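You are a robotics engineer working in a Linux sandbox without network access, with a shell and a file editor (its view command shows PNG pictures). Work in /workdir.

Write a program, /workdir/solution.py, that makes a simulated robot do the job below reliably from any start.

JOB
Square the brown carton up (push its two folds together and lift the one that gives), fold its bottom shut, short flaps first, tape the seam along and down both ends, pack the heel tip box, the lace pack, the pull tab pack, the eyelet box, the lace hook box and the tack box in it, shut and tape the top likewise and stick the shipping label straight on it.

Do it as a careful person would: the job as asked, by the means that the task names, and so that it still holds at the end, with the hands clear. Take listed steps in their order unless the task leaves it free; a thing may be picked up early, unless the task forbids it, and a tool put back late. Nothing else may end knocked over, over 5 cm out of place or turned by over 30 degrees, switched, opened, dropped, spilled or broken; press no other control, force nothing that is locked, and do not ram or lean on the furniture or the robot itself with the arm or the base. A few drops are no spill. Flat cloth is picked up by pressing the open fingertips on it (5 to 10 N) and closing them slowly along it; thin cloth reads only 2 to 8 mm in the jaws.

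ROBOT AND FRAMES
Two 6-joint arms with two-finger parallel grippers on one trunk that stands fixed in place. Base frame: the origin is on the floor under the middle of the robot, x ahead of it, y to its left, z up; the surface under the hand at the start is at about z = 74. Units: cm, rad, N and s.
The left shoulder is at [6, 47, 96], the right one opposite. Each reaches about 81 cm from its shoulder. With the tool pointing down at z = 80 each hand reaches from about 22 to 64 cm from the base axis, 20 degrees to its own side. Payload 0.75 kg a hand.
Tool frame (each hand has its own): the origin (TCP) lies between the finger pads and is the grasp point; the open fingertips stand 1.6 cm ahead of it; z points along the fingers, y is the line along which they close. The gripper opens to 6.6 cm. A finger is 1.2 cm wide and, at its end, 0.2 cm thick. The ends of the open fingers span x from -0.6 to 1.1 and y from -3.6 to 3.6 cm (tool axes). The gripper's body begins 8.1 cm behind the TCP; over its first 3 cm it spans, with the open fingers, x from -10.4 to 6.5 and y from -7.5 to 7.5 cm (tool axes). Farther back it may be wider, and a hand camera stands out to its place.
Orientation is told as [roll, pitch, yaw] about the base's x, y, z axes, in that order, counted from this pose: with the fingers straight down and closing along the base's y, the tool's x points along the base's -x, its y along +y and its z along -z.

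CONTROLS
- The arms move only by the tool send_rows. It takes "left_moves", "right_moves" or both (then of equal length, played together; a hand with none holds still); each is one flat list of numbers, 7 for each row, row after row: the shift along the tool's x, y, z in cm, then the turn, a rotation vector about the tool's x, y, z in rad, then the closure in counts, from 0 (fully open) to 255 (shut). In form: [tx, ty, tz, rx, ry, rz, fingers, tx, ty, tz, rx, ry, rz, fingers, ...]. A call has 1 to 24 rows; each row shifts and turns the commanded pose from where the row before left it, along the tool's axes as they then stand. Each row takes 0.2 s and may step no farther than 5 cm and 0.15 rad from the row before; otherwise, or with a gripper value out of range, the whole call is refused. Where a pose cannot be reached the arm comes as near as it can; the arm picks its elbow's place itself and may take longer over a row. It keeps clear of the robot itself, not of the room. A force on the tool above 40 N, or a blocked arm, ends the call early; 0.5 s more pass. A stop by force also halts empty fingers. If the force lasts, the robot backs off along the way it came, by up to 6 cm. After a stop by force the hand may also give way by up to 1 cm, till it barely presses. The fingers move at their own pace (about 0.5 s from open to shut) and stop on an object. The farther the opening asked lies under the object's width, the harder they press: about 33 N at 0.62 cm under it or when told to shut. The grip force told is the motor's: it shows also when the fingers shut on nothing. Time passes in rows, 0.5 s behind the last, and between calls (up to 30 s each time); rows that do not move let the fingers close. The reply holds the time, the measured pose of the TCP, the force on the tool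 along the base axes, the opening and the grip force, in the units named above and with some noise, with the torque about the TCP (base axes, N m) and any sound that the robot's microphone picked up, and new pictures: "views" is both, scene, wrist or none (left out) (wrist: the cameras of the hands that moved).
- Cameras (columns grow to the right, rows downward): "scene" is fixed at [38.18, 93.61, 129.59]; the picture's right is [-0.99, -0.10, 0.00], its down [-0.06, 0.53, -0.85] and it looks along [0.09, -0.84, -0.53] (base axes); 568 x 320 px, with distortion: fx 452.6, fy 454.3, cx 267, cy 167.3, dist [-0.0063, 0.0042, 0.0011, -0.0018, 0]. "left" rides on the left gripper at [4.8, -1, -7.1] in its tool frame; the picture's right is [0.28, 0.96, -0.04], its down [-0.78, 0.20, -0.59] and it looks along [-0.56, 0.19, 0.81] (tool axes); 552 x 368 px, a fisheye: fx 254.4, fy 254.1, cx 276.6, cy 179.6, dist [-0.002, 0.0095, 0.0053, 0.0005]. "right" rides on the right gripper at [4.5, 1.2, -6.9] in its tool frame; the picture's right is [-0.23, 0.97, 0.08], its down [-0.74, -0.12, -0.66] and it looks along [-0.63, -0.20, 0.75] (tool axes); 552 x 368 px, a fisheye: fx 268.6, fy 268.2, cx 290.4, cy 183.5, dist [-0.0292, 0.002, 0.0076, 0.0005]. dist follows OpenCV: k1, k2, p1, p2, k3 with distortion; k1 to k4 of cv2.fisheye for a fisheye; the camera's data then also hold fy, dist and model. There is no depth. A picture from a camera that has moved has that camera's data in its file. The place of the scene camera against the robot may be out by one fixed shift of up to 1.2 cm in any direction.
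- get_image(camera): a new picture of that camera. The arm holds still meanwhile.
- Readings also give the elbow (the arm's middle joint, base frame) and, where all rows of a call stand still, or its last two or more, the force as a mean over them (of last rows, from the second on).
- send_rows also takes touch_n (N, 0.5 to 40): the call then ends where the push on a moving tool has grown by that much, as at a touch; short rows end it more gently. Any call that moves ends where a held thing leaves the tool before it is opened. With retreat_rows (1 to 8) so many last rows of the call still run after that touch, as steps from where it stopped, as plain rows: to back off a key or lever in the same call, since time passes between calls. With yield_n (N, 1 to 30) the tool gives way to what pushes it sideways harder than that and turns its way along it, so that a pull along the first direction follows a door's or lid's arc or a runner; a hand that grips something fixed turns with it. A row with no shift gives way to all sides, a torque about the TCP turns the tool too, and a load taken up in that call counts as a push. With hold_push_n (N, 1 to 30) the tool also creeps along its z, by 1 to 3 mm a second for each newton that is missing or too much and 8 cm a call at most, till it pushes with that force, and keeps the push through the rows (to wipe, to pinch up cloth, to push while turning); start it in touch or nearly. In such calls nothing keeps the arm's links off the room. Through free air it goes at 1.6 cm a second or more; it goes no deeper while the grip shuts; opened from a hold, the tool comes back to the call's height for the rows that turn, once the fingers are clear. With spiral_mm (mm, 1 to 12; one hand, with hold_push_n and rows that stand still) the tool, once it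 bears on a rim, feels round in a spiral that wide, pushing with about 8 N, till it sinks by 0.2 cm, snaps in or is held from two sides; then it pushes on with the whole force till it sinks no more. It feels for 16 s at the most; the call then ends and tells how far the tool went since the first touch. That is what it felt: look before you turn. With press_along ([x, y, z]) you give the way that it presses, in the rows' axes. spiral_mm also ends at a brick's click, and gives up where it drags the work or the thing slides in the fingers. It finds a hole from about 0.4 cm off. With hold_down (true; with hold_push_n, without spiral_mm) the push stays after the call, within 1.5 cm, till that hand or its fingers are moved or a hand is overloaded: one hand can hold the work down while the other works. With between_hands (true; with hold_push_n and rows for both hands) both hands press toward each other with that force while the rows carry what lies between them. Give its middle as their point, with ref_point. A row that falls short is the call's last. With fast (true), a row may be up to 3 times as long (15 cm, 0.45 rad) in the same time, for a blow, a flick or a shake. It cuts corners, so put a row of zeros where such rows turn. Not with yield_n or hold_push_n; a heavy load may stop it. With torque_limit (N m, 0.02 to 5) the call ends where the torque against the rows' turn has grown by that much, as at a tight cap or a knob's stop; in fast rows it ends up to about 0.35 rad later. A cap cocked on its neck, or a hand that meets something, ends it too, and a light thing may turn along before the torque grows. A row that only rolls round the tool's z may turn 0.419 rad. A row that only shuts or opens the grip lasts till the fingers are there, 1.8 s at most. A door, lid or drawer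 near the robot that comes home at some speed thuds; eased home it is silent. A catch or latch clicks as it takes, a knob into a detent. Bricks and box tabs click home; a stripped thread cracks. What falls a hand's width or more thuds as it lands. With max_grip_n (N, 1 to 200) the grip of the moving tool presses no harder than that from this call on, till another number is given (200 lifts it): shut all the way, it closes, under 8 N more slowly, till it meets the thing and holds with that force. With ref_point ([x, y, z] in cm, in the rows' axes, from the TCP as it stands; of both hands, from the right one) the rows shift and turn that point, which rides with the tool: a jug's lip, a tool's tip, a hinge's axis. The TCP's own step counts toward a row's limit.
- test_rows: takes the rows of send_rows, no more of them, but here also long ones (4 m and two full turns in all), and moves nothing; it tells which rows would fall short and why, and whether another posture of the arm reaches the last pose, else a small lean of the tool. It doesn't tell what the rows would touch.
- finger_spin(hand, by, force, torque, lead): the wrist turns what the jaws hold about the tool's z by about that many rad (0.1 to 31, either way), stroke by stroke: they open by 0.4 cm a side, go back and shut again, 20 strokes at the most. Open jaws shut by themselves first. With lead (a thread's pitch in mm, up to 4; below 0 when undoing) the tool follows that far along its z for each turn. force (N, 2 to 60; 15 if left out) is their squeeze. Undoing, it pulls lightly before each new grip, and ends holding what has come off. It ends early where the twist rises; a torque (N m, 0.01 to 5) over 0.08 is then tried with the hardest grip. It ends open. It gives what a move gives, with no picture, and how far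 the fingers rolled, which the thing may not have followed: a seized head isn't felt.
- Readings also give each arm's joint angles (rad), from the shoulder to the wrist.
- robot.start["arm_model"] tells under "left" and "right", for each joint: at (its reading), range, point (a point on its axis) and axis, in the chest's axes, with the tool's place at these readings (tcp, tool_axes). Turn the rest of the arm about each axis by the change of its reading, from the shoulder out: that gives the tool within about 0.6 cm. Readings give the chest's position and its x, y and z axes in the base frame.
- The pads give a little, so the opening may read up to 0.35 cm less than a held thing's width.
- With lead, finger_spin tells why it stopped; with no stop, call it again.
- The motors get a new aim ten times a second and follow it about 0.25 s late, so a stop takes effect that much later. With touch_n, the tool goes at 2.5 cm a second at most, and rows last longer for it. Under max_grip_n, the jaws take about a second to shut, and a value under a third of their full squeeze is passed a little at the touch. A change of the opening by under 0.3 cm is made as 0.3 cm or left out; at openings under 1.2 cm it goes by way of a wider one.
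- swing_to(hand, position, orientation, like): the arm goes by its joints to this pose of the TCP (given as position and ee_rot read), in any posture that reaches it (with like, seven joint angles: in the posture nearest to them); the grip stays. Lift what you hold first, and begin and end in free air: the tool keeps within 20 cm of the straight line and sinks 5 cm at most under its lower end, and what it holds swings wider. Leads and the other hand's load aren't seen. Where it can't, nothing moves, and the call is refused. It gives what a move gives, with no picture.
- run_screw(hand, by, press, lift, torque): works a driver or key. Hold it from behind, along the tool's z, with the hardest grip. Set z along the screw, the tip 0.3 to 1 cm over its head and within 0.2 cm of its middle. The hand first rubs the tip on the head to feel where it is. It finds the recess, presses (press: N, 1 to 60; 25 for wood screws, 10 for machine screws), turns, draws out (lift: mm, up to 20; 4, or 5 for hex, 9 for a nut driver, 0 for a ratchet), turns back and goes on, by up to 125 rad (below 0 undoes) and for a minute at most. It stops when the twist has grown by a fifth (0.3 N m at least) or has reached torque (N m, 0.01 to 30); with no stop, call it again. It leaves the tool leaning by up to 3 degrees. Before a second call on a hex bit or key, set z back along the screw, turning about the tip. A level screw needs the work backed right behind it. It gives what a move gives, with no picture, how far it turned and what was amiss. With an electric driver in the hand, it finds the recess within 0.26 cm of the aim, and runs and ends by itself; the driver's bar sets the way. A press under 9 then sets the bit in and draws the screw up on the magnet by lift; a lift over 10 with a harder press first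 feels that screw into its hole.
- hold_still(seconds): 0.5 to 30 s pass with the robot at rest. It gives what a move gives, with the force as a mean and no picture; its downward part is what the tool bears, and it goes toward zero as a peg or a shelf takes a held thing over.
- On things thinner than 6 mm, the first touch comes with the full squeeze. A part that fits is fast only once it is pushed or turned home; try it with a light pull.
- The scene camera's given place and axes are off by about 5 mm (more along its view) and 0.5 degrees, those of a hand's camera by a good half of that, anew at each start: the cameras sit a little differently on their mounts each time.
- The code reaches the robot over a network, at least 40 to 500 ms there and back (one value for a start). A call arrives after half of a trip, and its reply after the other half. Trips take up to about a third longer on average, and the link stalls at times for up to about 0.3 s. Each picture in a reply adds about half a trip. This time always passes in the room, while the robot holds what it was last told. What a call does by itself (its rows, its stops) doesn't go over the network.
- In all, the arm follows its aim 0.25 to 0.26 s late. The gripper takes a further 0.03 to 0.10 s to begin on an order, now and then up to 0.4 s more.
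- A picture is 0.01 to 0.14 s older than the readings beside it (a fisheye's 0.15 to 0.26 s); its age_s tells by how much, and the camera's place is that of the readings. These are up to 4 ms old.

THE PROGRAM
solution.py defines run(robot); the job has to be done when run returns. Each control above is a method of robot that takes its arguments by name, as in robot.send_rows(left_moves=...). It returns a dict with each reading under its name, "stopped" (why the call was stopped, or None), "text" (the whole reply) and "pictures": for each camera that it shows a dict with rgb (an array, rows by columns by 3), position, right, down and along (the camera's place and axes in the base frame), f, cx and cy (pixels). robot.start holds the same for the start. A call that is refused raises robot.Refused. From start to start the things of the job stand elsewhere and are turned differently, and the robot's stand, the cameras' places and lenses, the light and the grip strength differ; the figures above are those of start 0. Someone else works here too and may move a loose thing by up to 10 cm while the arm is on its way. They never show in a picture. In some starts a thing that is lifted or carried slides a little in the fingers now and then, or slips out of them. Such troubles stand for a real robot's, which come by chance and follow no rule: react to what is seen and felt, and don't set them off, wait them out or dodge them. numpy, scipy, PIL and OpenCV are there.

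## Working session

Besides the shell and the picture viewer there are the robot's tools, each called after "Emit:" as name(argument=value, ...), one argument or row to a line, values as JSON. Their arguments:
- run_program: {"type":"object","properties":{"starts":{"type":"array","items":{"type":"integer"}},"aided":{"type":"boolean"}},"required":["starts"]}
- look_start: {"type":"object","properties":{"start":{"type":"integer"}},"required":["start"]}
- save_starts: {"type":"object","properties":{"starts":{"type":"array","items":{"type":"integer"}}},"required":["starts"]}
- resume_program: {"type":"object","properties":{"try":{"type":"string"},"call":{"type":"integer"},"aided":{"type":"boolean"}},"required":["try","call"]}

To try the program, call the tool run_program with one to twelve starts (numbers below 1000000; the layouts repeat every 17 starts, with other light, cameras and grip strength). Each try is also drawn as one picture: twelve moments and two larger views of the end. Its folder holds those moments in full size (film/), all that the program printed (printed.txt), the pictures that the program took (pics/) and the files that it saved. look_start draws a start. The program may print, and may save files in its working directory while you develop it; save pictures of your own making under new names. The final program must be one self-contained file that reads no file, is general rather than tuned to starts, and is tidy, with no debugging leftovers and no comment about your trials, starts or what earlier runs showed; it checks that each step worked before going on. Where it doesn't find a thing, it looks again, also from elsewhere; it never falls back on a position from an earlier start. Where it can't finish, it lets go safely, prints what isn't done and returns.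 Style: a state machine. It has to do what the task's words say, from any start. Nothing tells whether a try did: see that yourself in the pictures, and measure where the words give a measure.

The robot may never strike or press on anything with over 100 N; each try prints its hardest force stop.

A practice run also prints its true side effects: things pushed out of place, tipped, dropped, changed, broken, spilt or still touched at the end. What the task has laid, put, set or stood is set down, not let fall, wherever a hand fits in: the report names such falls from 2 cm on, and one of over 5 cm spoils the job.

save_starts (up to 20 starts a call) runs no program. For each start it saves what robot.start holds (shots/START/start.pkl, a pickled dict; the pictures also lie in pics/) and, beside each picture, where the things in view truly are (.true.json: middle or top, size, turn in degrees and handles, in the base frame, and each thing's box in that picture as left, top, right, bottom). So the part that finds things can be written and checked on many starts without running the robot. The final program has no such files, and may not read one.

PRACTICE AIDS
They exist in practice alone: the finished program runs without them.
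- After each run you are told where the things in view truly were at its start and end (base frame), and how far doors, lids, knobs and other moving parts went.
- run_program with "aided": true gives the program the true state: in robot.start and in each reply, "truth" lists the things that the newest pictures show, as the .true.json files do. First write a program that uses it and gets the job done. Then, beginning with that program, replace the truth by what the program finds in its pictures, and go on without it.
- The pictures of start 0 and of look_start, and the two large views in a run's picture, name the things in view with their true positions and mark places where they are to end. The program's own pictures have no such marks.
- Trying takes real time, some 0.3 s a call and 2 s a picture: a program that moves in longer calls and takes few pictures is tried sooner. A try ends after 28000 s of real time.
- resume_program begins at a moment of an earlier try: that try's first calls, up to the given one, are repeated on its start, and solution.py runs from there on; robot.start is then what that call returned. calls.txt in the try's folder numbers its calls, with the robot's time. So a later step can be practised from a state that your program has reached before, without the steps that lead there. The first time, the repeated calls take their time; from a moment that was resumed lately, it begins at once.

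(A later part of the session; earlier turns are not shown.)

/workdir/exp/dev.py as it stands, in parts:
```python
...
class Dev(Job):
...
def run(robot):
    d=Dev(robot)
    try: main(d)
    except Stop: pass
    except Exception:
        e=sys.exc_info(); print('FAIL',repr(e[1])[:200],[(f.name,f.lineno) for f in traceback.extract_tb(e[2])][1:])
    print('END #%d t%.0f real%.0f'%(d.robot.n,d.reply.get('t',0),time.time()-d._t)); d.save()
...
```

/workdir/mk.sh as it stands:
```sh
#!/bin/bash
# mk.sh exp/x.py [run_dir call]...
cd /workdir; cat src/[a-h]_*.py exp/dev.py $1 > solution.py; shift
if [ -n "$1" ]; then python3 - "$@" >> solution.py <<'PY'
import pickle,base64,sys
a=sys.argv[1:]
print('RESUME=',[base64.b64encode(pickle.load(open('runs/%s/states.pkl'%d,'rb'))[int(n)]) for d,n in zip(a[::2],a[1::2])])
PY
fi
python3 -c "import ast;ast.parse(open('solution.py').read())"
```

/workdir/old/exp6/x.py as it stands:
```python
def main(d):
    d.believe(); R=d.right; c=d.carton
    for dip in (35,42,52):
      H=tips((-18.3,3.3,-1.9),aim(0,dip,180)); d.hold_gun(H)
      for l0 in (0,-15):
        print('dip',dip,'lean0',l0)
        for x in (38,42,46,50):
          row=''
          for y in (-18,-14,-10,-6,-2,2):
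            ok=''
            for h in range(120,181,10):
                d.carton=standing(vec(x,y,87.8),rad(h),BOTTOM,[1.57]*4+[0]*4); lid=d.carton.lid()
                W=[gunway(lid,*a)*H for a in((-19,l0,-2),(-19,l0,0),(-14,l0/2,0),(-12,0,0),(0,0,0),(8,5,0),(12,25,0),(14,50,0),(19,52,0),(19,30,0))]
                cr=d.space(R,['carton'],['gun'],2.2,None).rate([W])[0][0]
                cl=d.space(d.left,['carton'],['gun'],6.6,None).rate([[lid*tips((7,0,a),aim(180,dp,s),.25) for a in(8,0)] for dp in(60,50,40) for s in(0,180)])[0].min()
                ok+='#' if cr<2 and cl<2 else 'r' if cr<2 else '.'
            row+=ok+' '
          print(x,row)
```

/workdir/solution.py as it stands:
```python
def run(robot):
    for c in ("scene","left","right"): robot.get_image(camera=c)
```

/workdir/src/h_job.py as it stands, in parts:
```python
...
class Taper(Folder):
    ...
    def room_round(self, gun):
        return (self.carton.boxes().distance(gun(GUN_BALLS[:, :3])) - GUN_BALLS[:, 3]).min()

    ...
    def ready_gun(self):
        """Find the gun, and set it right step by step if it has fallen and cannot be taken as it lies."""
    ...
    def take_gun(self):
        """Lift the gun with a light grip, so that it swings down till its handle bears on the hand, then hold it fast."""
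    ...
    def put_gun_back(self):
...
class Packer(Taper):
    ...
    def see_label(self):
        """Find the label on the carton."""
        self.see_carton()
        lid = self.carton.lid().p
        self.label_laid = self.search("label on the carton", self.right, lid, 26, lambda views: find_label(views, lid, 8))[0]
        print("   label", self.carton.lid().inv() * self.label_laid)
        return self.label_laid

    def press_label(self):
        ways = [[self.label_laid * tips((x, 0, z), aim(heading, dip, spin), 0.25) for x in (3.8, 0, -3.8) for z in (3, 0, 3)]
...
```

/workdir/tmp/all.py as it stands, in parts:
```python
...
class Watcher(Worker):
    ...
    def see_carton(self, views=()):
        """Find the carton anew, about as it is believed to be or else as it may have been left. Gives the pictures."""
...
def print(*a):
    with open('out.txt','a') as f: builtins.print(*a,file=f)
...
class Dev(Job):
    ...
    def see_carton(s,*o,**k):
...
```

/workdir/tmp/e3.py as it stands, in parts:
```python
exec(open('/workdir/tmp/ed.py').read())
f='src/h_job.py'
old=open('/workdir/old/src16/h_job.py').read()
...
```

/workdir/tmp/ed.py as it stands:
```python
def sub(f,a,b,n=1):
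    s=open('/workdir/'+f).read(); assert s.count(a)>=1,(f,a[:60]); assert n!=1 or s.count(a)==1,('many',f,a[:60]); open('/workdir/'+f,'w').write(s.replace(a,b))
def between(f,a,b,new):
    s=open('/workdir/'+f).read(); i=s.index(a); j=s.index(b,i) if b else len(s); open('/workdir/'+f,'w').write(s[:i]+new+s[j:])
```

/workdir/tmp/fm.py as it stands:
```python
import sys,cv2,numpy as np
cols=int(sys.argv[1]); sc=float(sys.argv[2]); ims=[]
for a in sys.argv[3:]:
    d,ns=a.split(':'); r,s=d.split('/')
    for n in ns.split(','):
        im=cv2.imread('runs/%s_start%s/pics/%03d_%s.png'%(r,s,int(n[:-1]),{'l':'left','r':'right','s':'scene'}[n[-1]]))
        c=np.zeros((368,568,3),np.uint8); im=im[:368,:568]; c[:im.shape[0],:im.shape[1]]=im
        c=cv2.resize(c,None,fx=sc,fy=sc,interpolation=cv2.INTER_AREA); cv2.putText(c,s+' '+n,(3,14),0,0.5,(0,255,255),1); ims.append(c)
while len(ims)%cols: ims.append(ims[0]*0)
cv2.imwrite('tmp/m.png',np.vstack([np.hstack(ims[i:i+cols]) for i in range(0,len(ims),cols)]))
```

```bash
cd /workdir && python3 - <<'E'
import sys; sys.path.insert(0,'tmp')
from ed import *
f='src/h_job.py'
sub(f,'''            self.see_carton()
            self.put_gun_back()
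''','''            self.see_carton()
            self.put_gun_back()
        elif self.gun is not self.gun_left:
            self.ready_gun()
            self.take_gun()
            self.put_gun_back()
''')
E
grep -n "== tape\|== turn\|wall 19.5\|seen " runs/123_start340/out.txt | sed -n 1,40p; grep -n "== tape" runs/123_start333/out.txt
```

```text
22:       seen  (42.7 1.1 83.0) yaw -88.2 up 0.00 corner 83.4 [ 0  0 -1  0]
27:       seen  (43.3 1.0 87.8) yaw -87.3 up -1.00 corner 88.0 [-2  0  1  0]
33:       seen  (38.1 0.9 87.8) yaw -100.3 up -1.00 corner 90.1 [-2  0  1  0]
36:       seen  (38.2 1.3 87.8) yaw -100.1 up -1.00 corner 88.7 [-1 85  1 85]
42:       seen  (40.6 -8.6 87.8) yaw -28.1 up -1.00 corner 87.4 [-3 85  0 86]
45:       seen  (40.9 -9.0 87.8) yaw -32.9 up -1.00 corner 90.4 [51 87 51 90]
46:== tape #140 t328 real323 cpu53
80:   wall 19.5 press 4.3 given 0.9 [10.2 -0.1 -5.5]
85:       seen  (43.8 -10.3 87.8) yaw -28.7 up -1.00 corner 89.5 [ 85  80  96 102]
88:== turn #213 t482 real481 cpu58
93:       seen  (41.6 8.3 87.8) yaw -75.8 up -1.00 corner 89.0 [89 90 89 90]
97:       seen  (42.3 8.1 79.5) yaw -75.6 up 1.00 corner 90.2 [ 1 -4 -1 -2]
106:       seen  (42.0 8.3 79.5) yaw -75.8 up 1.00 corner 90.4 [ 2 -1  2  2]
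116:       seen  (42.6 8.3 79.5) yaw -75.8 up 1.00 corner 90.3 [ 2 -3  2  2]
126:       seen  (42.6 8.2 79.5) yaw -75.5 up 1.00 corner 90.1 [1 2 2 1]
136:       seen  (42.6 8.3 79.5) yaw -75.5 up 1.00 corner 90.1 [ 1 -1  2  1]
146:       seen  (42.8 8.5 79.5) yaw -75.8 up 1.00 corner 90.1 [2 0 2 3]
156:       seen  (42.5 8.3 79.5) yaw -75.5 up 1.00 corner 90.1 [2 3 2 1]
163:       seen  (36.1 7.6 79.5) yaw -91.0 up 1.00 corner 89.6 [ 1 -1 -2 -3]
166:       seen  (35.9 7.7 79.5) yaw -91.0 up 1.00 corner 90.1 [ 1 69  0 72]
171:       seen  (36.1 8.1 79.5) yaw -89.4 up 1.00 corner 90.1 [ 1 86 50 88]
176:       seen  (40.3 -3.8 79.5) yaw -30.2 up 1.00 corner 90.3 [ 1 87 52 90]
179:       seen  (40.2 -3.7 79.5) yaw -30.5 up 1.00 corner 89.7 [51 86 52 88]
180:== tape #402 t948 real1029 cpu182
218:   wall 19.5 press 3.3 given 1.6 [11.9  0.  -5.6]
222:       seen  (40.6 -3.8 79.5) yaw -30.0 up 1.00 corner 90.1 [ 98 106  93  95]
234:       seen  (40.5 -3.9 79.5) yaw -30.4 up 1.00 corner 90.1 [90 90 90 90]
242:       seen  (40.6 -4.0 79.5) yaw -30.4 up 1.00 corner 89.9 [90 90 90 90]
50:== tape #149 t420 real404 cpu82
180:== tape #405 t1110 real1173 cpu205
```

```bash
cd /workdir && cat > exp/toturn.py <<'E'
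def main(d):
    d.until=lambda: d.state=='pack'
    p=Job.place_for_gun
    def place(s):
        g=p(s); print('   place',(g.p-s.gun_home.p).round(1),'room %.1f -> %.1f'%(s.room_round(s.gun_home),s.room_round(g))); return g
    Dev.place_for_gun=place
    d.run()
E
./mk.sh exp/toturn.py
```

```text
(no output)
```

Emit:
run_program(
  starts=[360,340,333,343],
  aided=true,
)

```text
start 360: the program ran to its end; ended at 571 s after 256 calls; force stops 0; side effects: none; picture: runs/142_start360/film.png
truly, at the start (base frame, cm): brown carton middle [44.0, 9.2, 74.8], turned -90.0 degrees; heel tip box middle [63.6, 41.4, 76.9], turned 78.0 degrees; brown carton inside top [39.5, 9.2, 83.5], turned -90.0 degrees; lace pack middle [52.8, 44.0, 76.5], turned -23.0 degrees; pull tab pack middle [61.2, 32.9, 76.3], turned -13.0 degrees; eyelet box middle [49.2, 34.3, 76.7], turned -102.0 degrees; lace hook box middle [52.1, 51.6, 76.7], turned -94.0 degrees; tack box middle [62.6, 50.8, 76.6], turned 62.0 degrees; shipping label middle [72.4, -27.5, 82.1], turned -101.0 degrees; brown carton back bottom flap middle [34.5, -7.8, 75.8], turned to 0.0 degrees (shut 90.0, open 0.0); brown carton back wall middle [43.9, -7.8, 75.8], turned to 178.0 degrees (shut 90.0, open 0.0); brown carton front bottom flap middle [34.6, 9.2, 74.8], turned to 0.0 degrees (shut 90.0, open 0.0); brown carton left bottom flap middle [35.0, 12.7, 75.5], turned to 0.0 degrees (shut 90.0, open 0.0); brown carton left wall middle [44.0, 12.7, 75.5], turned to 2.0 degrees (shut 90.0, open 0.0); brown carton back top flap middle [53.3, -7.9, 75.8], turned to 0.0 degrees (shut 90.0, open 0.0); brown carton front top flap middle [53.4, 9.1, 74.8], turned to 0.0 degrees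 (shut 90.0, open 0.0)
truly, at the end (base frame, cm): brown carton middle [48.6, 14.3, 79.9], turned -74.0 degrees; heel tip box middle [63.6, 41.4, 76.9], turned 78.0 degrees; lace pack middle [52.8, 44.0, 76.5], turned -23.0 degrees; pull tab pack middle [61.2, 32.9, 76.3], turned -13.0 degrees; eyelet box middle [49.2, 34.3, 76.7], turned -102.0 degrees; lace hook box middle [52.1, 51.6, 76.7], turned -94.0 degrees; tack box middle [62.6, 50.8, 76.6], turned 62.0 degrees; shipping label middle [72.4, -27.5, 82.1], turned -101.0 degrees; brown carton left top flap middle [37.1, 23.4, 88.9], turned to 0.0 degrees (shut 90.0, open 0.0); brown carton back top flap middle [32.2, 9.0, 89.2], turned to 1.4 degrees (shut 90.0, open 0.0); brown carton left wall middle [37.1, 23.4, 79.9], turned to 87.8 degrees (shut 90.0, open 0.0); brown carton right top flap middle [43.7, -0.1, 88.9], turned to -0.0 degrees (shut 90.0, open 0.0); brown carton back wall middle [32.1, 9.0, 79.9], turned to 92.2 degrees (shut 90.0, open 0.0); brown carton left bottom flap middle [38.4, 19.3, 75.2], turned to 89.9 degrees (shut 90.0, open 0.0); brown carton front top flap middle [48.6, 14.3, 89.2], turned to 0.0 degrees (shut 90.0, open 0.0); brown carton right wall middle [43.6, -0.1, 79.9], turned to 87.8 degrees (shut 90.0, open 0.0)
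truly, parts that move: brown carton back bottom flap turns from 90 (shut) to 0 (open) degrees: 0 at the start, 0 to 90.3 on the way, 90.2 at the end; brown carton back wall turns from 90 (shut) to 0 (open) degrees: 178 at the start, 47.2 to 178 on the way, 92.2 at the end; brown carton front bottom flap turns from 90 (shut) to 0 (open) degrees: 0 at the start, -0.7 to 90.3 on the way, 90.2 at the end; brown carton left bottom flap turns from 90 (shut) to 0 (open) degrees: 0 at the start, -0.8 to 143.4 on the way, 89.9 at the end; brown carton left wall turns from 90 (shut) to 0 (open) degrees: 2 at the start, 2 to 132.8 on the way, 87.8 at the end; brown carton back top flap turns from 90 (shut) to 0 (open) degrees: 0 at the start, 0 to 1.4 on the way, 1.4 at the end; brown carton front top flap turns from 90 (shut) to 0 (open) degrees: 0 at the start, -0.3 to 3 on the way, 0 at the end; brown carton right bottom flap turns from 90 (shut) to 0 (open) degrees: -0 at the start, -2.3 to 144.5 on the way, 89.9 at the end

start 340: the program ran to its end; ended at 548 s after 242 calls; force stops 0; side effects: none; picture: runs/142_start340/film.png
truly, at the start (base frame, cm): brown carton middle [41.6, 9.6, 74.2], turned -88.0 degrees; heel tip box middle [66.9, 41.7, 76.5], turned 143.0 degrees; brown carton inside top [37.1, 9.4, 82.9], turned -88.0 degrees; lace pack middle [59.5, 33.4, 75.9], turned 64.0 degrees; pull tab pack middle [72.6, 34.2, 75.8], turned 44.0 degrees; eyelet box middle [52.0, 36.4, 76.2], turned 74.0 degrees; lace hook box middle [63.9, 26.4, 76.2], turned 145.0 degrees; tack box middle [59.4, 44.3, 76.1], turned 78.0 degrees; shipping label middle [61.9, -42.9, 81.6], turned -89.0 degrees; brown carton back bottom flap middle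 [32.7, -7.7, 75.2], turned to 0.0 degrees (shut 90.0, open 0.0); brown carton back wall middle [42.1, -7.4, 75.2], turned to 178.0 degrees (shut 90.0, open 0.0); brown carton front bottom flap middle [32.2, 9.3, 74.2], turned to 0.0 degrees (shut 90.0, open 0.0); brown carton left bottom flap middle [32.5, 12.8, 74.9], turned to 0.0 degrees (shut 90.0, open 0.0); brown carton left wall middle [41.5, 13.1, 74.9], turned to 2.0 degrees (shut 90.0, open 0.0); brown carton back top flap middle [51.5, -7.1, 75.2], turned to 0.0 degrees (shut 90.0, open 0.0); brown carton left top flap middle [50.5, 13.4, 74.9], turned to 0.0 degrees (shut 90.0, open 0.0)
truly, at the end (base frame, cm): brown carton middle [49.7, 10.2, 79.3], turned -75.0 degrees; heel tip box middle [66.9, 41.7, 76.5], turned 143.0 degrees; lace pack middle [59.5, 33.4, 75.9], turned 64.0 degrees; pull tab pack middle [72.6, 34.2, 75.8], turned 44.0 degrees; eyelet box middle [52.0, 36.4, 76.2], turned 74.0 degrees; lace hook box middle [63.9, 26.4, 76.2], turned 145.0 degrees; tack box middle [59.4, 44.3, 76.1], turned 78.0 degrees; shipping label middle [61.9, -42.9, 81.6], turned -89.0 degrees; brown carton left top flap middle [38.3, 19.8, 88.3], turned to 0.0 degrees (shut 90.0, open 0.0); brown carton back top flap middle [33.1, 5.8, 88.7], turned to 1.4 degrees (shut 90.0, open 0.0); brown carton left wall middle [38.3, 19.8, 79.3], turned to 89.6 degrees (shut 90.0, open 0.0); brown carton right top flap middle [44.4, -3.8, 88.3], turned to -0.0 degrees (shut 90.0, open 0.0); brown carton back wall middle [33.0, 5.7, 79.3], turned to 90.4 degrees (shut 90.0, open 0.0); brown carton left bottom flap middle [39.4, 15.6, 74.6], turned to 89.9 degrees (shut 90.0, open 0.0); brown carton front top flap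 middle [49.8, 10.2, 88.7], turned to -0.2 degrees (shut 90.0, open 0.0); brown carton right wall middle [44.4, -3.8, 79.3], turned to 89.6 degrees (shut 90.0, open 0.0)
truly, parts that move: brown carton back bottom flap turns from 90 (shut) to 0 (open) degrees: 0 at the start, 0 to 90.3 on the way, 90.2 at the end; brown carton back wall turns from 90 (shut) to 0 (open) degrees: 178 at the start, 47.6 to 178 on the way, 90.4 at the end; brown carton front bottom flap turns from 90 (shut) to 0 (open) degrees: 0 at the start, -0.9 to 90.3 on the way, 90.2 at the end; brown carton left bottom flap turns from 90 (shut) to 0 (open) degrees: 0 at the start, 0 to 140.4 on the way, 89.9 at the end; brown carton left wall turns from 90 (shut) to 0 (open) degrees: 2 at the start, 2 to 96.9 on the way, 89.6 at the end; brown carton back top flap turns from 90 (shut) to 0 (open) degrees: 0 at the start, 0 to 1.4 on the way, 1.4 at the end; brown carton left top flap turns from 90 (shut) to 0 (open) degrees: 0 at the start, 0 to 0 on the way, 0 at the end; brown carton right wall turns from 90 (shut) to 0 (open) degrees: 2 at the start, 2 to 132.4 on the way, 89.6 at the end

start 333: the program ran to its end; ended at 665 s after 253 calls; force stops 0; side effects: none; picture: runs/142_start333/film.png
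truly, at the start (base frame, cm): brown carton middle [43.0, -0.9, 74.6], turned -78.0 degrees; heel tip box middle [44.0, 29.1, 76.8], turned -49.0 degrees; brown carton inside top [38.7, -1.8, 83.2], turned -78.0 degrees; lace pack middle [33.4, 27.9, 76.2], turned -41.0 degrees; pull tab pack middle [42.2, 20.3, 76.0], turned -22.0 degrees; eyelet box middle [33.3, 20.7, 76.5], turned -24.0 degrees; lace hook box middle [32.5, 36.3, 76.5], turned -107.0 degrees; tack box middle [43.2, 37.5, 76.4], turned 39.0 degrees; shipping label middle [76.2, -33.3, 81.9], turned -100.0 degrees; spares board middle [38.4, 28.5, 74.7], turned -174.0 degrees; brown carton left bottom flap middle [33.5, 0.7, 75.2], turned to 0.0 degrees (shut 90.0, open 0.0); brown carton front bottom flap middle [33.8, -2.8, 74.6], turned to 0.0 degrees (shut 90.0, open 0.0); brown carton left wall middle [42.3, 2.5, 75.2], turned to 2.0 degrees (shut 90.0, open 0.0); brown carton back bottom flap middle [37.4, -19.5, 75.5], turned to 0.0 degrees (shut 90.0, open 0.0); brown carton left top flap middle [51.1, 4.4, 75.2], turned to 0.0 degrees (shut 90.0, open 0.0); brown carton right bottom flap middle [38.5, -22.8, 74.9], turned to -0.0 degrees (shut 90.0, open 0.0)
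truly, at the end (base frame, cm): brown carton middle [47.6, 3.6, 79.6], turned -69.0 degrees; heel tip box middle [44.0, 29.1, 76.8], turned -49.0 degrees; lace pack middle [33.4, 27.9, 76.2], turned -41.0 degrees; pull tab pack middle [42.2, 20.3, 76.0], turned -22.0 degrees; eyelet box middle [32.9, 21.4, 76.5], turned -25.0 degrees; lace hook box middle [32.5, 36.3, 76.5], turned -107.0 degrees; tack box middle [43.2, 37.5, 76.4], turned 39.0 degrees; shipping label middle [76.2, -33.3, 81.9], turned -100.0 degrees; brown carton left top flap middle [35.2, 11.6, 88.6], turned to 0.0 degrees (shut 90.0, open 0.0); brown carton back top flap middle [31.6, -3.1, 89.0], turned to 0.7 degrees (shut 90.0, open 0.0); brown carton right top flap middle [43.9, -11.2, 88.6], turned to -0.0 degrees (shut 90.0, open 0.0); brown carton left wall middle [35.2, 11.6, 79.6], turned to 87.9 degrees (shut 90.0, open 0.0); brown carton back wall middle [31.6, -3.2, 79.6], turned to 92.1 degrees (shut 90.0, open 0.0); brown carton right wall middle [43.9, -11.2, 79.6], turned to 87.9 degrees (shut 90.0, open 0.0); brown carton front top flap middle [47.6, 3.6, 89.0], turned to 0.3 degrees (shut 90.0, open 0.0); brown carton left bottom flap middle [36.9, 7.6, 74.9], turned to 89.9 degrees (shut 90.0, open 0.0)
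truly, parts that move: brown carton left bottom flap turns from 90 (shut) to 0 (open) degrees: 0 at the start, -1.6 to 142 on the way, 89.9 at the end; brown carton front bottom flap turns from 90 (shut) to 0 (open) degrees: 0 at the start, -1.5 to 90.3 on the way, 90.1 at the end; brown carton left wall turns from 90 (shut) to 0 (open) degrees: 2 at the start, 2 to 97.6 on the way, 87.9 at the end; brown carton back bottom flap turns from 90 (shut) to 0 (open) degrees: 0 at the start, 0 to 90.3 on the way, 90.2 at the end; brown carton left top flap turns from 90 (shut) to 0 (open) degrees: 0 at the start, 0 to 0 on the way, 0 at the end; brown carton right bottom flap turns from 90 (shut) to 0 (open) degrees: -0 at the start, -2.1 to 143.9 on the way, 89.9 at the end; brown carton right wall turns from 90 (shut) to 0 (open) degrees: 2 at the start, 2 to 132.5 on the way, 87.9 at the end; brown carton back wall turns from 90 (shut) to 0 (open) degrees: 178 at the start, 47.5 to 178 on the way, 92.1 at the end

start 343: the program ran to its end; ended at 639 s after 256 calls; force stops 0; side effects: none; picture: runs/142_start343/film.png
truly, at the start (base frame, cm): brown carton middle [44.0, 9.2, 74.8], turned -90.0 degrees; heel tip box middle [63.6, 41.4, 76.9], turned 78.0 degrees; brown carton inside top [39.5, 9.2, 83.5], turned -90.0 degrees; lace pack middle [52.8, 44.0, 76.5], turned -23.0 degrees; pull tab pack middle [61.2, 32.9, 76.3], turned -13.0 degrees; eyelet box middle [49.2, 34.3, 76.7], turned -102.0 degrees; lace hook box middle [52.1, 51.6, 76.7], turned -94.0 degrees; tack box middle [62.6, 50.8, 76.6], turned 62.0 degrees; shipping label middle [72.4, -27.5, 82.1], turned -101.0 degrees; brown carton back bottom flap middle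 [34.5, -7.8, 75.8], turned to 0.0 degrees (shut 90.0, open 0.0); brown carton back wall middle [43.9, -7.8, 75.8], turned to 178.0 degrees (shut 90.0, open 0.0); brown carton front bottom flap middle [34.6, 9.2, 74.8], turned to 0.0 degrees (shut 90.0, open 0.0); brown carton left bottom flap middle [35.0, 12.7, 75.5], turned to 0.0 degrees (shut 90.0, open 0.0); brown carton left wall middle [44.0, 12.7, 75.5], turned to 2.0 degrees (shut 90.0, open 0.0); brown carton back top flap middle [53.3, -7.9, 75.8], turned to 0.0 degrees (shut 90.0, open 0.0); brown carton front top flap middle [53.4, 9.1, 74.8], turned to 0.0 degrees (shut 90.0, open 0.0)
truly, at the end (base frame, cm): brown carton middle [49.8, 9.0, 79.9], turned -74.0 degrees; heel tip box middle [63.6, 41.4, 76.9], turned 78.0 degrees; lace pack middle [52.8, 44.0, 76.5], turned -23.0 degrees; pull tab pack middle [61.2, 32.9, 76.3], turned -13.0 degrees; eyelet box middle [49.2, 34.3, 76.7], turned -102.0 degrees; lace hook box middle [52.1, 51.6, 76.7], turned -94.0 degrees; tack box middle [62.6, 50.8, 76.6], turned 62.0 degrees; shipping label middle [72.4, -27.5, 82.1], turned -101.0 degrees; brown carton left top flap middle [38.2, 18.0, 88.9], turned to 0.0 degrees (shut 90.0, open 0.0); brown carton back top flap middle [33.3, 3.7, 89.2], turned to 1.3 degrees (shut 90.0, open 0.0); brown carton left wall middle [38.2, 18.0, 79.9], turned to 87.8 degrees (shut 90.0, open 0.0); brown carton right top flap middle [44.8, -5.4, 88.9], turned to -0.0 degrees (shut 90.0, open 0.0); brown carton back wall middle [33.2, 3.7, 79.9], turned to 92.2 degrees (shut 90.0, open 0.0); brown carton left bottom flap middle [39.5, 13.9, 75.2], turned to 89.9 degrees (shut 90.0, open 0.0); brown carton front top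 flap middle [49.8, 9.0, 89.2], turned to -0.0 degrees (shut 90.0, open 0.0); brown carton right wall middle [44.8, -5.4, 79.9], turned to 87.8 degrees (shut 90.0, open 0.0)
truly, parts that move: brown carton back bottom flap turns from 90 (shut) to 0 (open) degrees: 0 at the start, 0 to 90.3 on the way, 90.2 at the end; brown carton back wall turns from 90 (shut) to 0 (open) degrees: 178 at the start, 48.3 to 178 on the way, 92.2 at the end; brown carton front bottom flap turns from 90 (shut) to 0 (open) degrees: 0 at the start, -0.5 to 90.3 on the way, 90.1 at the end; brown carton left bottom flap turns from 90 (shut) to 0 (open) degrees: 0 at the start, -0.5 to 143.2 on the way, 89.9 at the end; brown carton left wall turns from 90 (shut) to 0 (open) degrees: 2 at the start, 2 to 131.7 on the way, 87.8 at the end; brown carton back top flap turns from 90 (shut) to 0 (open) degrees: 0 at the start, 0 to 1.3 on the way, 1.3 at the end; brown carton front top flap turns from 90 (shut) to 0 (open) degrees: 0 at the start, -0.3 to 1.7 on the way, -0 at the end; brown carton right bottom flap turns from 90 (shut) to 0 (open) degrees: -0 at the start, -0.1 to 143.1 on the way, 89.9 at the end
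```

```bash
cd /workdir && for s in 360 340 333 343; do echo "--- $s"; grep -B1 "== tape" runs/142_start$s/out.txt | head -1; sed -n '/== tape/,/== turn/p' runs/142_start$s/out.txt | grep -v "TXT\|wall -\|wall [037]\.\|search\|confirm\|grasp\|TRUE gun\|begin"; done; grep "TXT.*force" runs/142_start*/out.txt
```

```text
--- 360
       seen  (41.3 -7.3 88.2) yaw -32.3 up -1.00 corner 88.3 [51 87 51 88]
== tape #157 t362 real364 cpu53
   pressed [(24, np.float64(2.7))]
   pressed [(16, np.float64(1.8))]
   wall 11.0 press 2.0 given 2.0 [10.1 -0.1  1.2]
   wall 15.2 press 2.0 given 1.7 [13.3 -0.3 -0.9]
   wall 17.3 press 2.0 given 1.6 [13.2 -0.4 -3.1]
   wall 19.5 press 2.0 given 1.6 [13.2 -0.3 -5.3]
   carton share 0.84
       seen  (41.4 -7.5 88.2) yaw -32.0 up -1.00 corner 87.7 [86 92 87 92]
   place [0. 0. 0.] room 2.6 -> 2.6
   carton share 0.77
       meant (41.4 -7.5 88.2) yaw -32.0 up -1.00 corner 87.7 [86 92 87 92]
       seen  (41.5 -7.5 88.2) yaw -32.2 up -1.00 corner 87.4 [ 82  93 114 103]
       TRUE  (41.4 -7.4 88.2) yaw -32.4 up -1.00 corner 87.7 [90 90 90 90]
   tape [0.9583333333333334, 1.0, 1.0]
== turn #229 t508 real564 cpu59
--- 340
       seen  (40.8 -9.0 87.8) yaw -32.4 up -1.00 corner 90.6 [51 87 51 89]
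== tape #140 t326 real335 cpu50
   pressed [(22, np.float64(2.7))]
   rock 1.2
   pressed [(14, np.float64(1.8))]
   wall 11.0 press 2.0 given 2.1 [10.2  0.6  1.3]
   wall 15.2 press 4.3 given 1.0 [10.3  1.1 -1.4]
   wall 17.3 press 4.3 given 0.9 [10.2  1.1 -3.5]
   wall 19.5 press 4.3 given 0.9 [10.2  1.1 -5.4]
   carton share 0.75
       meant (40.8 -9.0 87.8) yaw -32.4 up -1.00 corner 90.6 [90 90 90 90]
       seen  (43.3 -10.4 87.8) yaw -28.1 up -1.00 corner 88.8 [ 90  90  98 100]
       TRUE  (43.4 -10.5 87.8) yaw -28.1 up -1.00 corner 89.6 [90 88 90 90]
   place [0. 0. 0.] room 4.9 -> 4.9
   carton share 0.80
       seen  (43.5 -10.5 87.8) yaw -28.1 up -1.00 corner 89.5 [100 104 115 108]
       TRUE  (43.4 -10.5 87.8) yaw -28.1 up -1.00 corner 89.6 [90 90 90 90]
   tape [1.0, 1.0, 1.0]
== turn #216 t487 real550 cpu56
--- 333
       seen  (44.8 -11.0 88.1) yaw -39.5 up -1.00 corner 88.2 [51 89 53 90]
== tape #151 t406 real420 cpu72
   pressed [(22, np.float64(3.1))]
   pressed [(14, np.float64(1.8))]
   wall 11.0 press 2.0 given 2.2 [10.3 -0.5  1.4]
   wall 15.2 press 3.9 given 1.6 [11.2 -0.1 -1.1]
   wall 17.3 press 4.3 given 1.4 [10.7  0.  -3.6]
   wall 19.5 press 4.3 given 1.3 [10.6  0.  -5.8]
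   carton share 0.91
       meant (44.8 -11.0 88.1) yaw -39.5 up -1.00 corner 88.2 [90 90 90 90]
       seen  (47.0 -12.6 88.1) yaw -35.6 up -1.00 corner 88.3 [94 91 89 97]
   place [0. 0. 0.] room 3.0 -> 3.0
   carton share 0.79
       seen  (47.2 -12.5 88.1) yaw -35.5 up -1.00 corner 87.6 [ 95  96 112  95]
       TRUE  (47.1 -12.4 88.0) yaw -35.1 up -1.00 corner 88.0 [90 90 90 90]
   tape [0.75, 1.0, 1.0]
== turn #229 t595 real689 cpu78
--- 343
       seen  (41.1 -8.0 88.2) yaw -33.8 up -1.00 corner 88.5 [51 88 52 89]
== tape #153 t394 real381 cpu53
   pressed [(24, np.float64(2.7))]
   pressed [(13, np.float64(1.8))]
   wall 11.0 press 2.0 given 2.2 [10.  -0.6  1.4]
   wall 15.2 press 4.3 given 0.8 [10.1 -0.3 -0.8]
   wall 17.3 press 4.3 given 0.8 [10.1 -0.3 -3.2]
   wall 19.5 press 4.3 given 0.9 [10.1 -0.3 -5.4]
   carton share 0.87
       meant (41.1 -8.0 88.2) yaw -33.8 up -1.00 corner 88.5 [90 90 90 90]
       seen  (43.4 -9.6 88.2) yaw -29.6 up -1.00 corner 87.8 [86 92 87 92]
   place [ 2.4 -2.   0. ] room -0.4 -> 2.7
   carton share 0.79
       meant (43.4 -9.6 88.2) yaw -29.6 up -1.00 corner 87.8 [86 92 87 92]
       seen  (43.3 -9.6 88.2) yaw -29.9 up -1.00 corner 87.0 [ 86  88 113  94]
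       TRUE  (43.2 -9.5 88.2) yaw -29.8 up -1.00 corner 87.7 [90 90 90 90]
   tape [0.875, 1.0, 1.0]
== turn #229 t571 real629 cpu59
```

```bash
cd /workdir && ls runs/138_start361/pics/*.png | xargs -n1 basename | sed 's/.png//;s/_left/l/;s/_right/r/;s/_scene/s/' | tr '\n' ' '; echo; echo; ls runs/134_start351/pics/*.png | xargs -n1 basename | sed 's/.png//;s/_left/l/;s/_right/r/;s/_scene/s/' | tr '\n' ' '; grep -n "def plan_view" -A16 src/e_see.py; grep -n "TAPE\b" src/*.py | head; grep -n "def likeness" -B2 -A14 src/e_see.py; sed -n 1,29p src/e_see.py
```

```text
000l 000r 000s 005l 006r 007s 010l 011r 014l 015r 019l 021l 024l 026l 031l 033l 037l 041l 047r 050r 054r 058r 061r 063r 069r 071r 078l 080l 083l 087s 099l 100r 101s 103s 120l 121r 122s 125s 135l 136r 137s 140s 149l 150r 151s 153s 159l 160r 161s 165s 174l 175r 176s 179s 184l 185r 187s 189r 191r 203l 205l 210s 259l 260r 261s 263l 264r 270l 271r 272s 274r 277s 284l 285r 286s 289r 300l 302l 306s 354l 355r 356s 358l 359r 362s 368l 369r 370s 373s 383l 384r 385s 387l 390l 398s 407l 408s 410l 413l 420s 427l 428s 431s 440l 441r 442s 444l 446l 454s 461l 462s 464l 466l 473s 479l 480s 482l 484l 497l 498r 499s 501l 502s 504l 505s 507l 508s 510l 512l 518s 524l 525s 527l 530l 535s 541l 542s 545s 553l 554r 555s 558s 567l 568r 569s 572s 581l 582r 583s 589l 590r 591s 594s 602l 603r 604s 607s 616l 617r 618s 624l 625r 626s 629s 637l 638r 639s 642s 651l 652r 653s 656s 661l 662r 663s 667s 674l 675r 676s 679s 687l 688r 689s 692s 698l 699r 700s 702r 704r 715l 717l 721s 765l 766r 767s 769l 770r 772r 774r 782r 783s 788s 801l 802r 803s 805r 818l 819r 820s 822r 

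000l 000r 000s 005l 006r 007s 010l 011r 014l 015r 019l 021l 024l 026l 031l 033l 036l 039l 043r 046r 050r 052r 055r 058r 062r 064r 070l 072l 074l 077s 090l 091r 092s 095s 113l 114r 115s 123l 124r 125s 128s 139l 140r 141s 143s 152l 153r 154s 156s 162l 163r 164s 168s 176l 177r 179s 182s 188l 189r 190s 192r 194r 202l 204l 209s 260l 261r 262s 264l 265r 268s 274l 275r 276s 279s 287l 288r 289s 291l 293l 298s 304l 305s 307l 309l 315s 322l 323s 325l 327l 332s 339l 340s 342l 344l 349s 356l 357s 359l 361l 367s 374l 375s 377l 379l 384s 390l 391s 397s 403l 404r 405s 408s 417l 418r 419s 422s 430l 431r 432s 435s 443l 444r 445s 448s 454l 455r 456s 458r 460r 469l 472l 482s 529l 530r 531s 533l 534r 540l 541r 542s 544r 546r 553l 555l 559s 603l 604r 605s 607l 608r 614l 615r 616s 618r 620r 629l 631l 635s 679l 680r 681s 683l 684r 686r 688r 698r 699s 705s 716l 717r 718s 720r 733l 734r 735s 737r 177:def plan_view(views, grid, tint):
178-    """How much each point of a grid has a tint, as a mean over the pictures in which the nearer ones count more."""
179-    total, weight = 0, 0.02
180-    for view in views:
181-        pixels = view.project(grid)
182-        share = view.shows(grid, pixels) * (40 / np.linalg.norm(grid - view.pose.p, axis=-1)) ** 2
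183-        total, weight = total + share * view.likeness(sample(view.colour, pixels), tint), weight + share
184-    return (total / weight).astype(np.float32)
185-
186-
187-def oblong(half, middle=(0, 0)):
188-    return lambda xy: (np.abs(xy - middle[:2]) - half[:2]).max(-1)
189-
190-
191-def matches(grid, yaws, size, *layers, count=1):
192-    """The best unlike poses, with scores, in which shapes are filled and their rims are not; a layer is (plan, shape, rim)."""
193-    cell = norm(grid[0, 1] - grid[0, 0])
src/b_model.py:186:GUN_TAPE = [(Pose(ROLL_AXLE, rz(a)), (5.3, 1.42, 2.45)) for a in np.arange(6) * math.pi / 6]
src/b_model.py:187:GUN_TAPE += [(Pose((-3.2, 4.6, 0), rz(-0.8)), (5, 0.1, 2.4)), (Pose(R=rz(-0.8)), (ROLLER, ROLLER, 2.4))]
src/e_see.py:7:PALE, TAPE, ROLL = (0.03, -0.04, 0.2, 0.17), (0.33, -0.57, 0.22, 0.14), (0.35, -0.64, 0.27, 0.17)
src/e_see.py:313:            fit = Fit(views, lambda x: Boxes(placed(gun_on(near[2], x), GUN_RED[:1] + GUN_TAPE)), (*guess.p[:2], yaw_of(guess), *rest),
src/e_see.py:316:            red, tape, plate = (placed(gun, parts) for parts in (GUN_RED, GUN_TAPE, GUN_PLATE))
src/h_job.py:286:            shares.append(float((plan_view(views, strip, TAPE) + 0.1 >= plan_view(views, strip, CARDBOARD)).mean()))
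83-        return logs[..., ::2] - logs[..., 1:2] - self.eye.cast
84-
85:    def likeness(self, colours, tint):
86-        """How much each colour is like a tint, from 0 to 1."""
87-        red, blue, along, across = tint
88-        way, hues = unit((red, blue)), self.hues(colours)
89-        if tint in VIVID:
90-            hues = hues / np.maximum(hues @ way / math.hypot(red, blue), 1)[..., None]
91-        off = (hues - (red, blue)) @ np.array([way / along, way[::-1] * (1, -1) / across]).T
92-        like = 1 / (1 + (off ** 2).sum(-1) ** 2)
93-        return like * np.clip(colours.max(-1) / 60 - 2.9, 0, 1) if tint is PAPER else like
94-
95-    def edges(self, pixels, normals, outline, reach, tint):
96-        """Across each contour point, how far out the thing ends in the picture, and how plainly."""
97-        steps = np.arange(-reach - 3, reach + 3.1, 0.5)
98-        line = sample(self.colour, pixels[:, None] + normals[:, None] * steps[:, None])
99-        like = self.likeness(line, tint)


# ---- Finding things in pictures ----

# Tints: red and blue against green, and how far they may stray in strength and in hue.
CARDBOARD, PAPER, GREY = (0.16, -0.28, 0.17, 0.11), (0.01, -0.02, 0.16, 0.12), (-0.02, -0.03, 0.13, 0.1)
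PALE, TAPE, ROLL = (0.03, -0.04, 0.2, 0.17), (0.33, -0.57, 0.22, 0.14), (0.35, -0.64, 0.27, 0.17)
VIVID = RED, WARM, YELLOW, GREEN, BLUE, PURPLE = ((0.72, -0.09, 0.36, 0.2), (0.54, -0.35, 0.28, 0.55), (0.04, -0.68, 0.36, 0.13),
                                                  (-0.46, -0.32, 0.32, 0.14), (-0.4, 0.36, 0.36, 0.16), (0.2, 0.43, 0.3, 0.14))
ITEMS = {"heel tip box": ((7.08, 5.06, 3.54), YELLOW), "lace pack": ((8.59, 4.03, 2.52), GREEN),
         "pull tab pack": ((7.58, 4.03, 2.23), PURPLE), "eyelet box": ((6.08, 4.56, 3.03), BLUE),
         "lace hook box": ((5.56, 4.56, 3.03), PAPER), "tack box": ((5.56, 4.05, 2.83), RED)}
WORDS = {"lace hook box": "HOOKS"}


def sample(image, pixels):
    pixels = np.asarray(pixels, np.float32)
    return cv2.remap(image, pixels[..., 0], pixels[..., 1], cv2.INTER_LINEAR, borderMode=cv2.BORDER_REPLICATE)


class Eye:
    """What is known of one camera beyond its data: how it truly sits, and its colour cast."""

    def __init__(self, arm=None):
        self.arm = arm
        self.mount = np.zeros(6)
        self.cast = np.zeros(2, np.float32)
```

```bash
cd /workdir && python3 tmp/fm.py 4 0.6 138/361:259l,260r,263l,264r 134/351:529l,530r,533l,534r,603l,604r,607l,608r,679l,680r,683l,684r
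```

```text
(no output)
```

View /workdir/tmp/m.png

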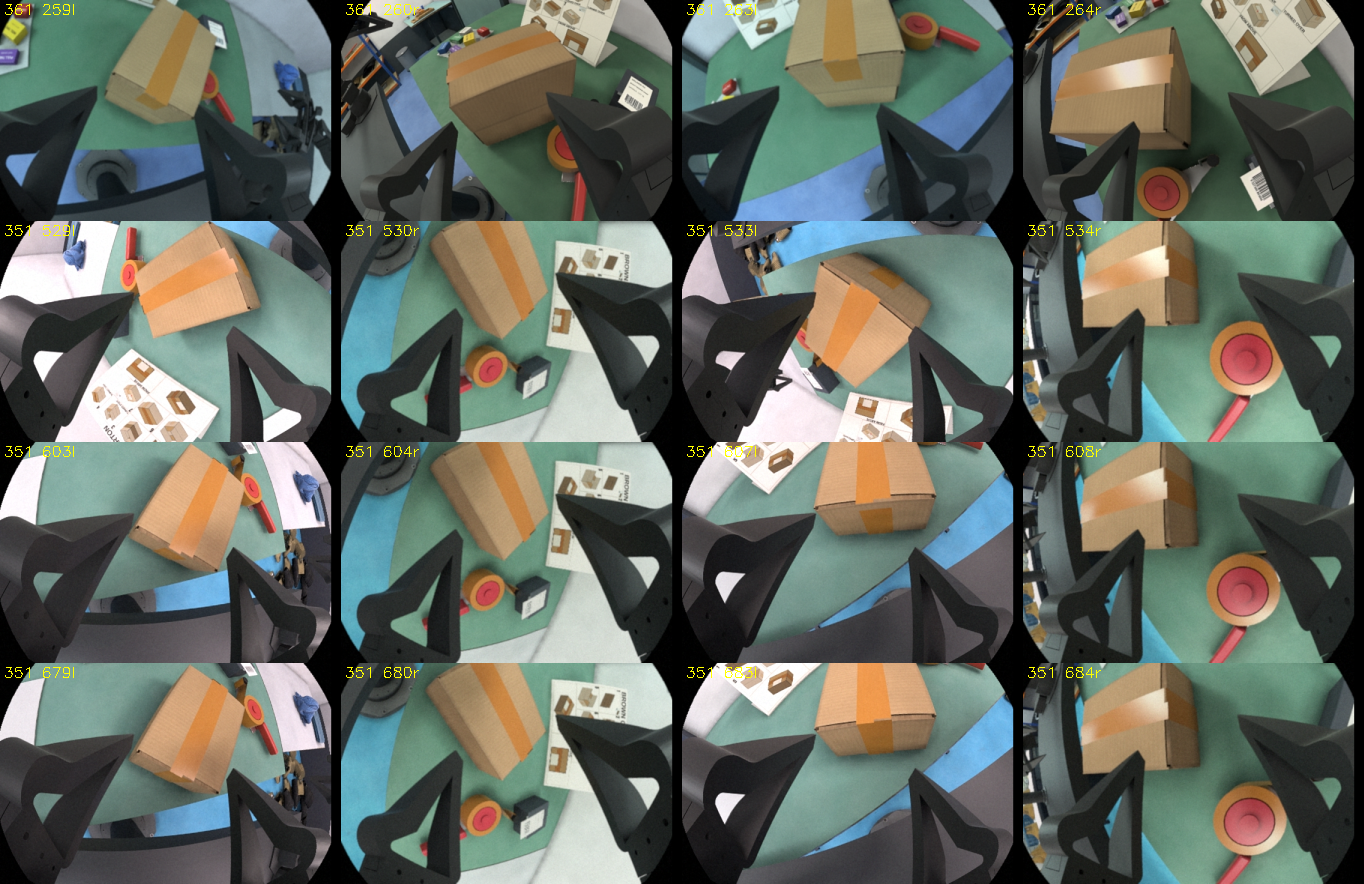

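```bash
cd /workdir && sed -n 63,84p src/e_see.py; ls tmp/*.py | tr '\n' ' '; grep -l "tape_seen" tmp/*.py; cat tmp/pv.py; ls runs/*/pics.pkl | wc -l; df -h . | tail -1
```

```text
    def depths(self, boxes):
        return boxes.depths(self.pose.p, self.rays(self.coarse.reshape(-1, 2))).min(0).reshape(self.cover.shape)

    def hide(self, boxes):
        """Leave out what lies behind a thing."""
        self.cover = np.minimum(self.cover, self.depths(boxes) + 1.5)

    def shows(self, points, pixels=None):
        """Which of the points are in the picture and not behind the robot."""
        pixels = self.project(points) if pixels is None else pixels
        cell = np.clip((pixels / self.COARSE + 0.5).astype(int), 0, np.subtract(self.cover.shape[::-1], 1))
        line = points - self.pose.p
        away = np.linalg.norm(line, axis=-1)
        inside = (pixels > 1).all(-1) & (pixels < (self.w - 2, self.h - 2)).all(-1) & (line @ self.pose.R[:, 2] > 0.3 * away)
        return inside & (self.cover[cell[..., 1], cell[..., 0]] > away)

    def hues(self, colours):
        """Red and blue against green, as logarithms, without the camera's cast."""
        logs = np.log(colours + 0.1 * colours.max(-1, keepdims=True) + 3)
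        return logs[..., ::2] - logs[..., 1:2] - self.eye.cast

tmp/L.py tmp/all.py tmp/c4.py tmp/cal.py tmp/cal2.py tmp/cal3.py tmp/cn.py tmp/dims.py tmp/drift.py tmp/e1.py tmp/e2.py tmp/e3.py tmp/ed.py tmp/ez.py tmp/f1.py tmp/f2.py tmp/f3.py tmp/fin.py tmp/fitload.py tmp/fm.py tmp/fs.py tmp/g1.py tmp/g2.py tmp/g3.py tmp/gr.py tmp/holds.py tmp/i1.py tmp/i2.py tmp/i3.py tmp/i4.py tmp/i5.py tmp/i6.py tmp/l1.py tmp/lay.py tmp/lib.py tmp/mont.py tmp/o1.py tmp/o2.py tmp/o3.py tmp/off.py tmp/ortho.py tmp/p1.py tmp/p2.py tmp/p3.py tmp/plan.py tmp/plot.py tmp/pv.py tmp/q.py tmp/q1.py tmp/r1.py tmp/r2.py tmp/rips.py tmp/rol.py tmp/s1.py tmp/s2.py tmp/servo.py tmp/servo2.py tmp/slide.py tmp/st.py tmp/t1.py tmp/t2.py tmp/t3.py tmp/t4.py tmp/t5.py tmp/t6.py tmp/t7.py tmp/t8.py tmp/tapes.py tmp/tilt.py tmp/tipshape.py tmp/tk.py tmp/tl.py tmp/ts.py tmp/ts2.py tmp/tt.py tmp/tu.py tmp/all.py
tmp/fin.py
tmp/t1.py
tmp/t2.py
tmp/t3.py
tmp/ts.py
"""pv.py cols scale run:n,n,n ... : montage of pictures by call number (a-b ranges ok)"""
import sys; sys.path.insert(0,'/workdir/tmp')
from L import *
I=[]
for a in sys.argv[3:]:
    run,ns=a.split(':'); d=glob.glob('/workdir/runs/'+run.replace('/','_start'))[0]; P=pickle.load(open(d+'/pics.pkl','rb'))
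    for n in ns.split(','):
        cam=n[-1] if n[-1] in 'lrs' else ''; n=n.rstrip('lrs'); lo,hi=(map(int,n.split('-')) if '-' in n else (int(n),int(n)))
        for p in P:
            if lo<=p['n']<=hi and p['cam'].startswith(cam):
                im=cv2.imdecode(np.frombuffer(p['data']['rgb'],np.uint8),-1); cv2.putText(im,'%s #%d'%(run,p['n']),(5,22),0,.7,(255,255,0),2); I.append(im)
montage(I,int(sys.argv[1]),s=float(sys.argv[2]))
217
/dev/vda        252G   13G   69G  16% /
```

```bash
cd /workdir && cat tmp/L.py tmp/ts.py; grep -n "def plan_view" -B12 src/e_see.py | head -20; grep -n "^def " src/e_see.py
```

```text
import sys,glob,os,pickle
_src=''.join(open(f).read() for f in sorted(glob.glob('/workdir/src/[a-h]_*.py'))+['/workdir/exp/dev.py'])
open('/workdir/tmp/all.py','w').write(_src)
exec(compile(_src,'/workdir/tmp/all.py','exec'))
del print
def survey_dir(k): return '/workdir/runs/07%d_start%d'%(k>11,k)
def load_pics(d):
    P=pickle.load(open(d+'/pics.pkl','rb')); T={}
    for p in P:
        for t in p['truth'] or (): T.setdefault(t['name'],t)
    return P,T
def montage(I,cols,out='/workdir/tmp/m.png',s=1.0):
    I=[cv2.resize(np.ascontiguousarray(i),None,fx=s,fy=s,interpolation=cv2.INTER_AREA if s<1 else cv2.INTER_CUBIC) for i in I]; h=max(i.shape[0] for i in I); w=max(i.shape[1] for i in I)
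    M=np.zeros((h*((len(I)-1)//cols+1),w*cols,3),np.uint8)
    for k,i in enumerate(I): M[k//cols*h:k//cols*h+i.shape[0],k%cols*w:k%cols*w+i.shape[1]]=i if i.ndim==3 else i[...,None]
    cv2.imwrite(out,M[...,::-1])
def load_views(d):
    P,T=load_pics(d); arms={k:a for k,a in dec(P[0]['arms']).items()}
    for a in arms.values(): a.offsets=np.zeros(6)
    eyes={k:Eye(arms.get(k)) for k in ('left','right','scene')}; V=[]
    for p in P:
        A=dec(p['arms'])
        for k,a in arms.items(): a.reading,a.width,a.load=A[k].reading,A[k].width,A[k].load
        v=View(p['data'],eyes[p['cam']],arms.values()); v.name=p['cam']; v.A=A.get(p['cam']); v.P=p; V.append(v)
    return V,T,eyes,arms
def calibrated(k):
    V,T,eyes,arms=load_views(survey_dir(k)); x,cast=pickle.load(open('/workdir/tmp/cal.pkl','rb'))[k]
    for i,n in enumerate(('left','right','scene')): eyes[n].mount=x[4+6*i:10+6*i]; eyes[n].cast=cast[n]
    for i,n in enumerate(SIDES): arms[n].offsets=x[22+6*i:28+6*i]
    for v in V:
        v.place(); A=dec(v.P['arms'])
        for n,a in arms.items(): a.reading,a.width=A[n].reading,A[n].width
        v.cover=v.robot_depth(arms.values())
    return V,T,eyes,arms,x
def draw(v,B,col=(255,0,0),im=None):
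    im=v.rgb.copy() if im is None else im; i,l,uv,n,b=B.contour(v,.5); ok=v.shows(B.place(i,l))
    for p in uv[ok]: im[int(p[1]+.5),int(p[0]+.5)]=col
    return im
def view_of(p):
    A=dec(p['arms']); e=Eye(A.get(p['cam'])); e.mount,e.cast=p['eye']; d=dict(p['data'])
    if isinstance(d['rgb'],bytes): d['rgb']=cv2.imdecode(np.frombuffer(d['rgb'],np.uint8),-1)
    v=View(d,e,A.values()); v.P=p; v.A=A; return v
def groups(run,*tags):
    P=pickle.load(open('/workdir/runs/%s/pics.pkl'%run,'rb')); T={}; G=[]; last=-9
    for p in P:
        for t in p['truth'] or (): T[t['name']]=t
        if any(t in p['tag'] for t in tags):
            if p['n']!=last+1: G.append([])
            last=p['n']; p['T']=dict(T); G[-1].append(p)
    return G
def truth_of(g):
    return true_carton({t['name']:t for p in g for t in p['truth'] or ()},g[-1]['T'],g[-1]['off'],dec(g[-1]['carton']))
from L import *
rows=[]
for d in sorted(sum((glob.glob('/workdir/runs/%s_*'%r) for r in sys.argv[1:]),[])):
    P=pickle.load(open(d+'/pics.pkl','rb'))
    for i,p in enumerate(P):
        if 'tape_seen' in p['tag'] and 'tape_seen' not in P[i-1]['tag']:
            j=i
            while 'see_carton' in P[j-1]['tag']: j-=1
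            V=[view_of(q) for q in P[j:i+2]]; c=dec(p['carton']); lid=c.lid()
            for v in V: v.hide(c.boxes())
            out=[];old=[]
            for first, last in ((-11, 11), (-18, -15), (15, 18)):
                g=np.array([[on_tape_line(lid, s, 0, ROLLER - 0.1)(0, 0, y) for s in np.linspace(first, last, 12)] for y in (-0.8, 0.8,-5,5,-7,7)])
                old.append(float((plan_view(V, g[:2], TAPE) + 0.1 >= plan_view(V, g[:2], CARDBOARD)).mean()))
                tot=0;w=1e-3
                for v in V:
                    h=v.hues(sample(v.colour,v.project(g)))@unit(TAPE[:2]); s=v.shows(g)*(40/np.linalg.norm(g-v.pose.p,axis=-1))**2
                    s=np.minimum(s[:4],s[2:]); tot=tot+s*(h[:4]-h[2:]); w=w+s
                m=tot/w
                out.append('%.2f/%.2f (%.2f) w%.1f'%(np.percentile(m[:2],25),np.median(m[:2]),np.percentile(m[2:],25),np.min(w)))
            print(d[-12:].replace('start',''),p['n'],np.round(old,2),' | '.join(out))
165-            self.shifts = step[n:].reshape(-1, 2) * self.slip
166-            self.share = (plain & (np.abs(miss + slopes @ step) < 1.5)).sum() / (len(miss) + 10)
167-        self.shape(self.x)
168-        return self
169-
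170-
171-def plan_grid(middle, span, cell, yaw=0.0):
172-    """A square grid of level points round a middle, its rows along the yaw."""
173-    steps = np.arange(-round(span / cell), round(span / cell) + 1) * cell
174-    return Pose(middle, rz(yaw))(np.stack([*np.meshgrid(steps, steps), np.zeros((len(steps),) * 2)], -1))
175-
176-
177:def plan_view(views, grid, tint):
16:def sample(image, pixels):
171:def plan_grid(middle, span, cell, yaw=0.0):
177:def plan_view(views, grid, tint):
187:def oblong(half, middle=(0, 0)):
191:def matches(grid, yaws, size, *layers, count=1):
211:def locate(views, parts, tint, guesses, doubt, reaches=(12, 6, 3, 3), spacing=0.4):
222:def filled(plan, cells):
226:def find_flat_carton(views, table):
233:def find_word(views, word, half, near, span):
259:def edge_tint(name):
264:def find_item(views, name, half, near, span, size_doubt=0.015):
277:def find_tumbled(views, name, half, near, span, size_doubt=0.015):
288:def find_gun(views, near, span):
296:def tinted(views, parts, others, tint):
305:def find_fallen_gun(views, near, span):
322:def find_label(views, near, span):
328:def find_leaflet(views, table, table_tint):
335:def find_board(views, table):
342:def find_table_top(views, carton, table):
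352:def calibrate(views, eyes, guess):
373:def carton_shifts(views, expected):
383:def fit_carton(views, expected, taped, shift=(0, 0, 0)):
```

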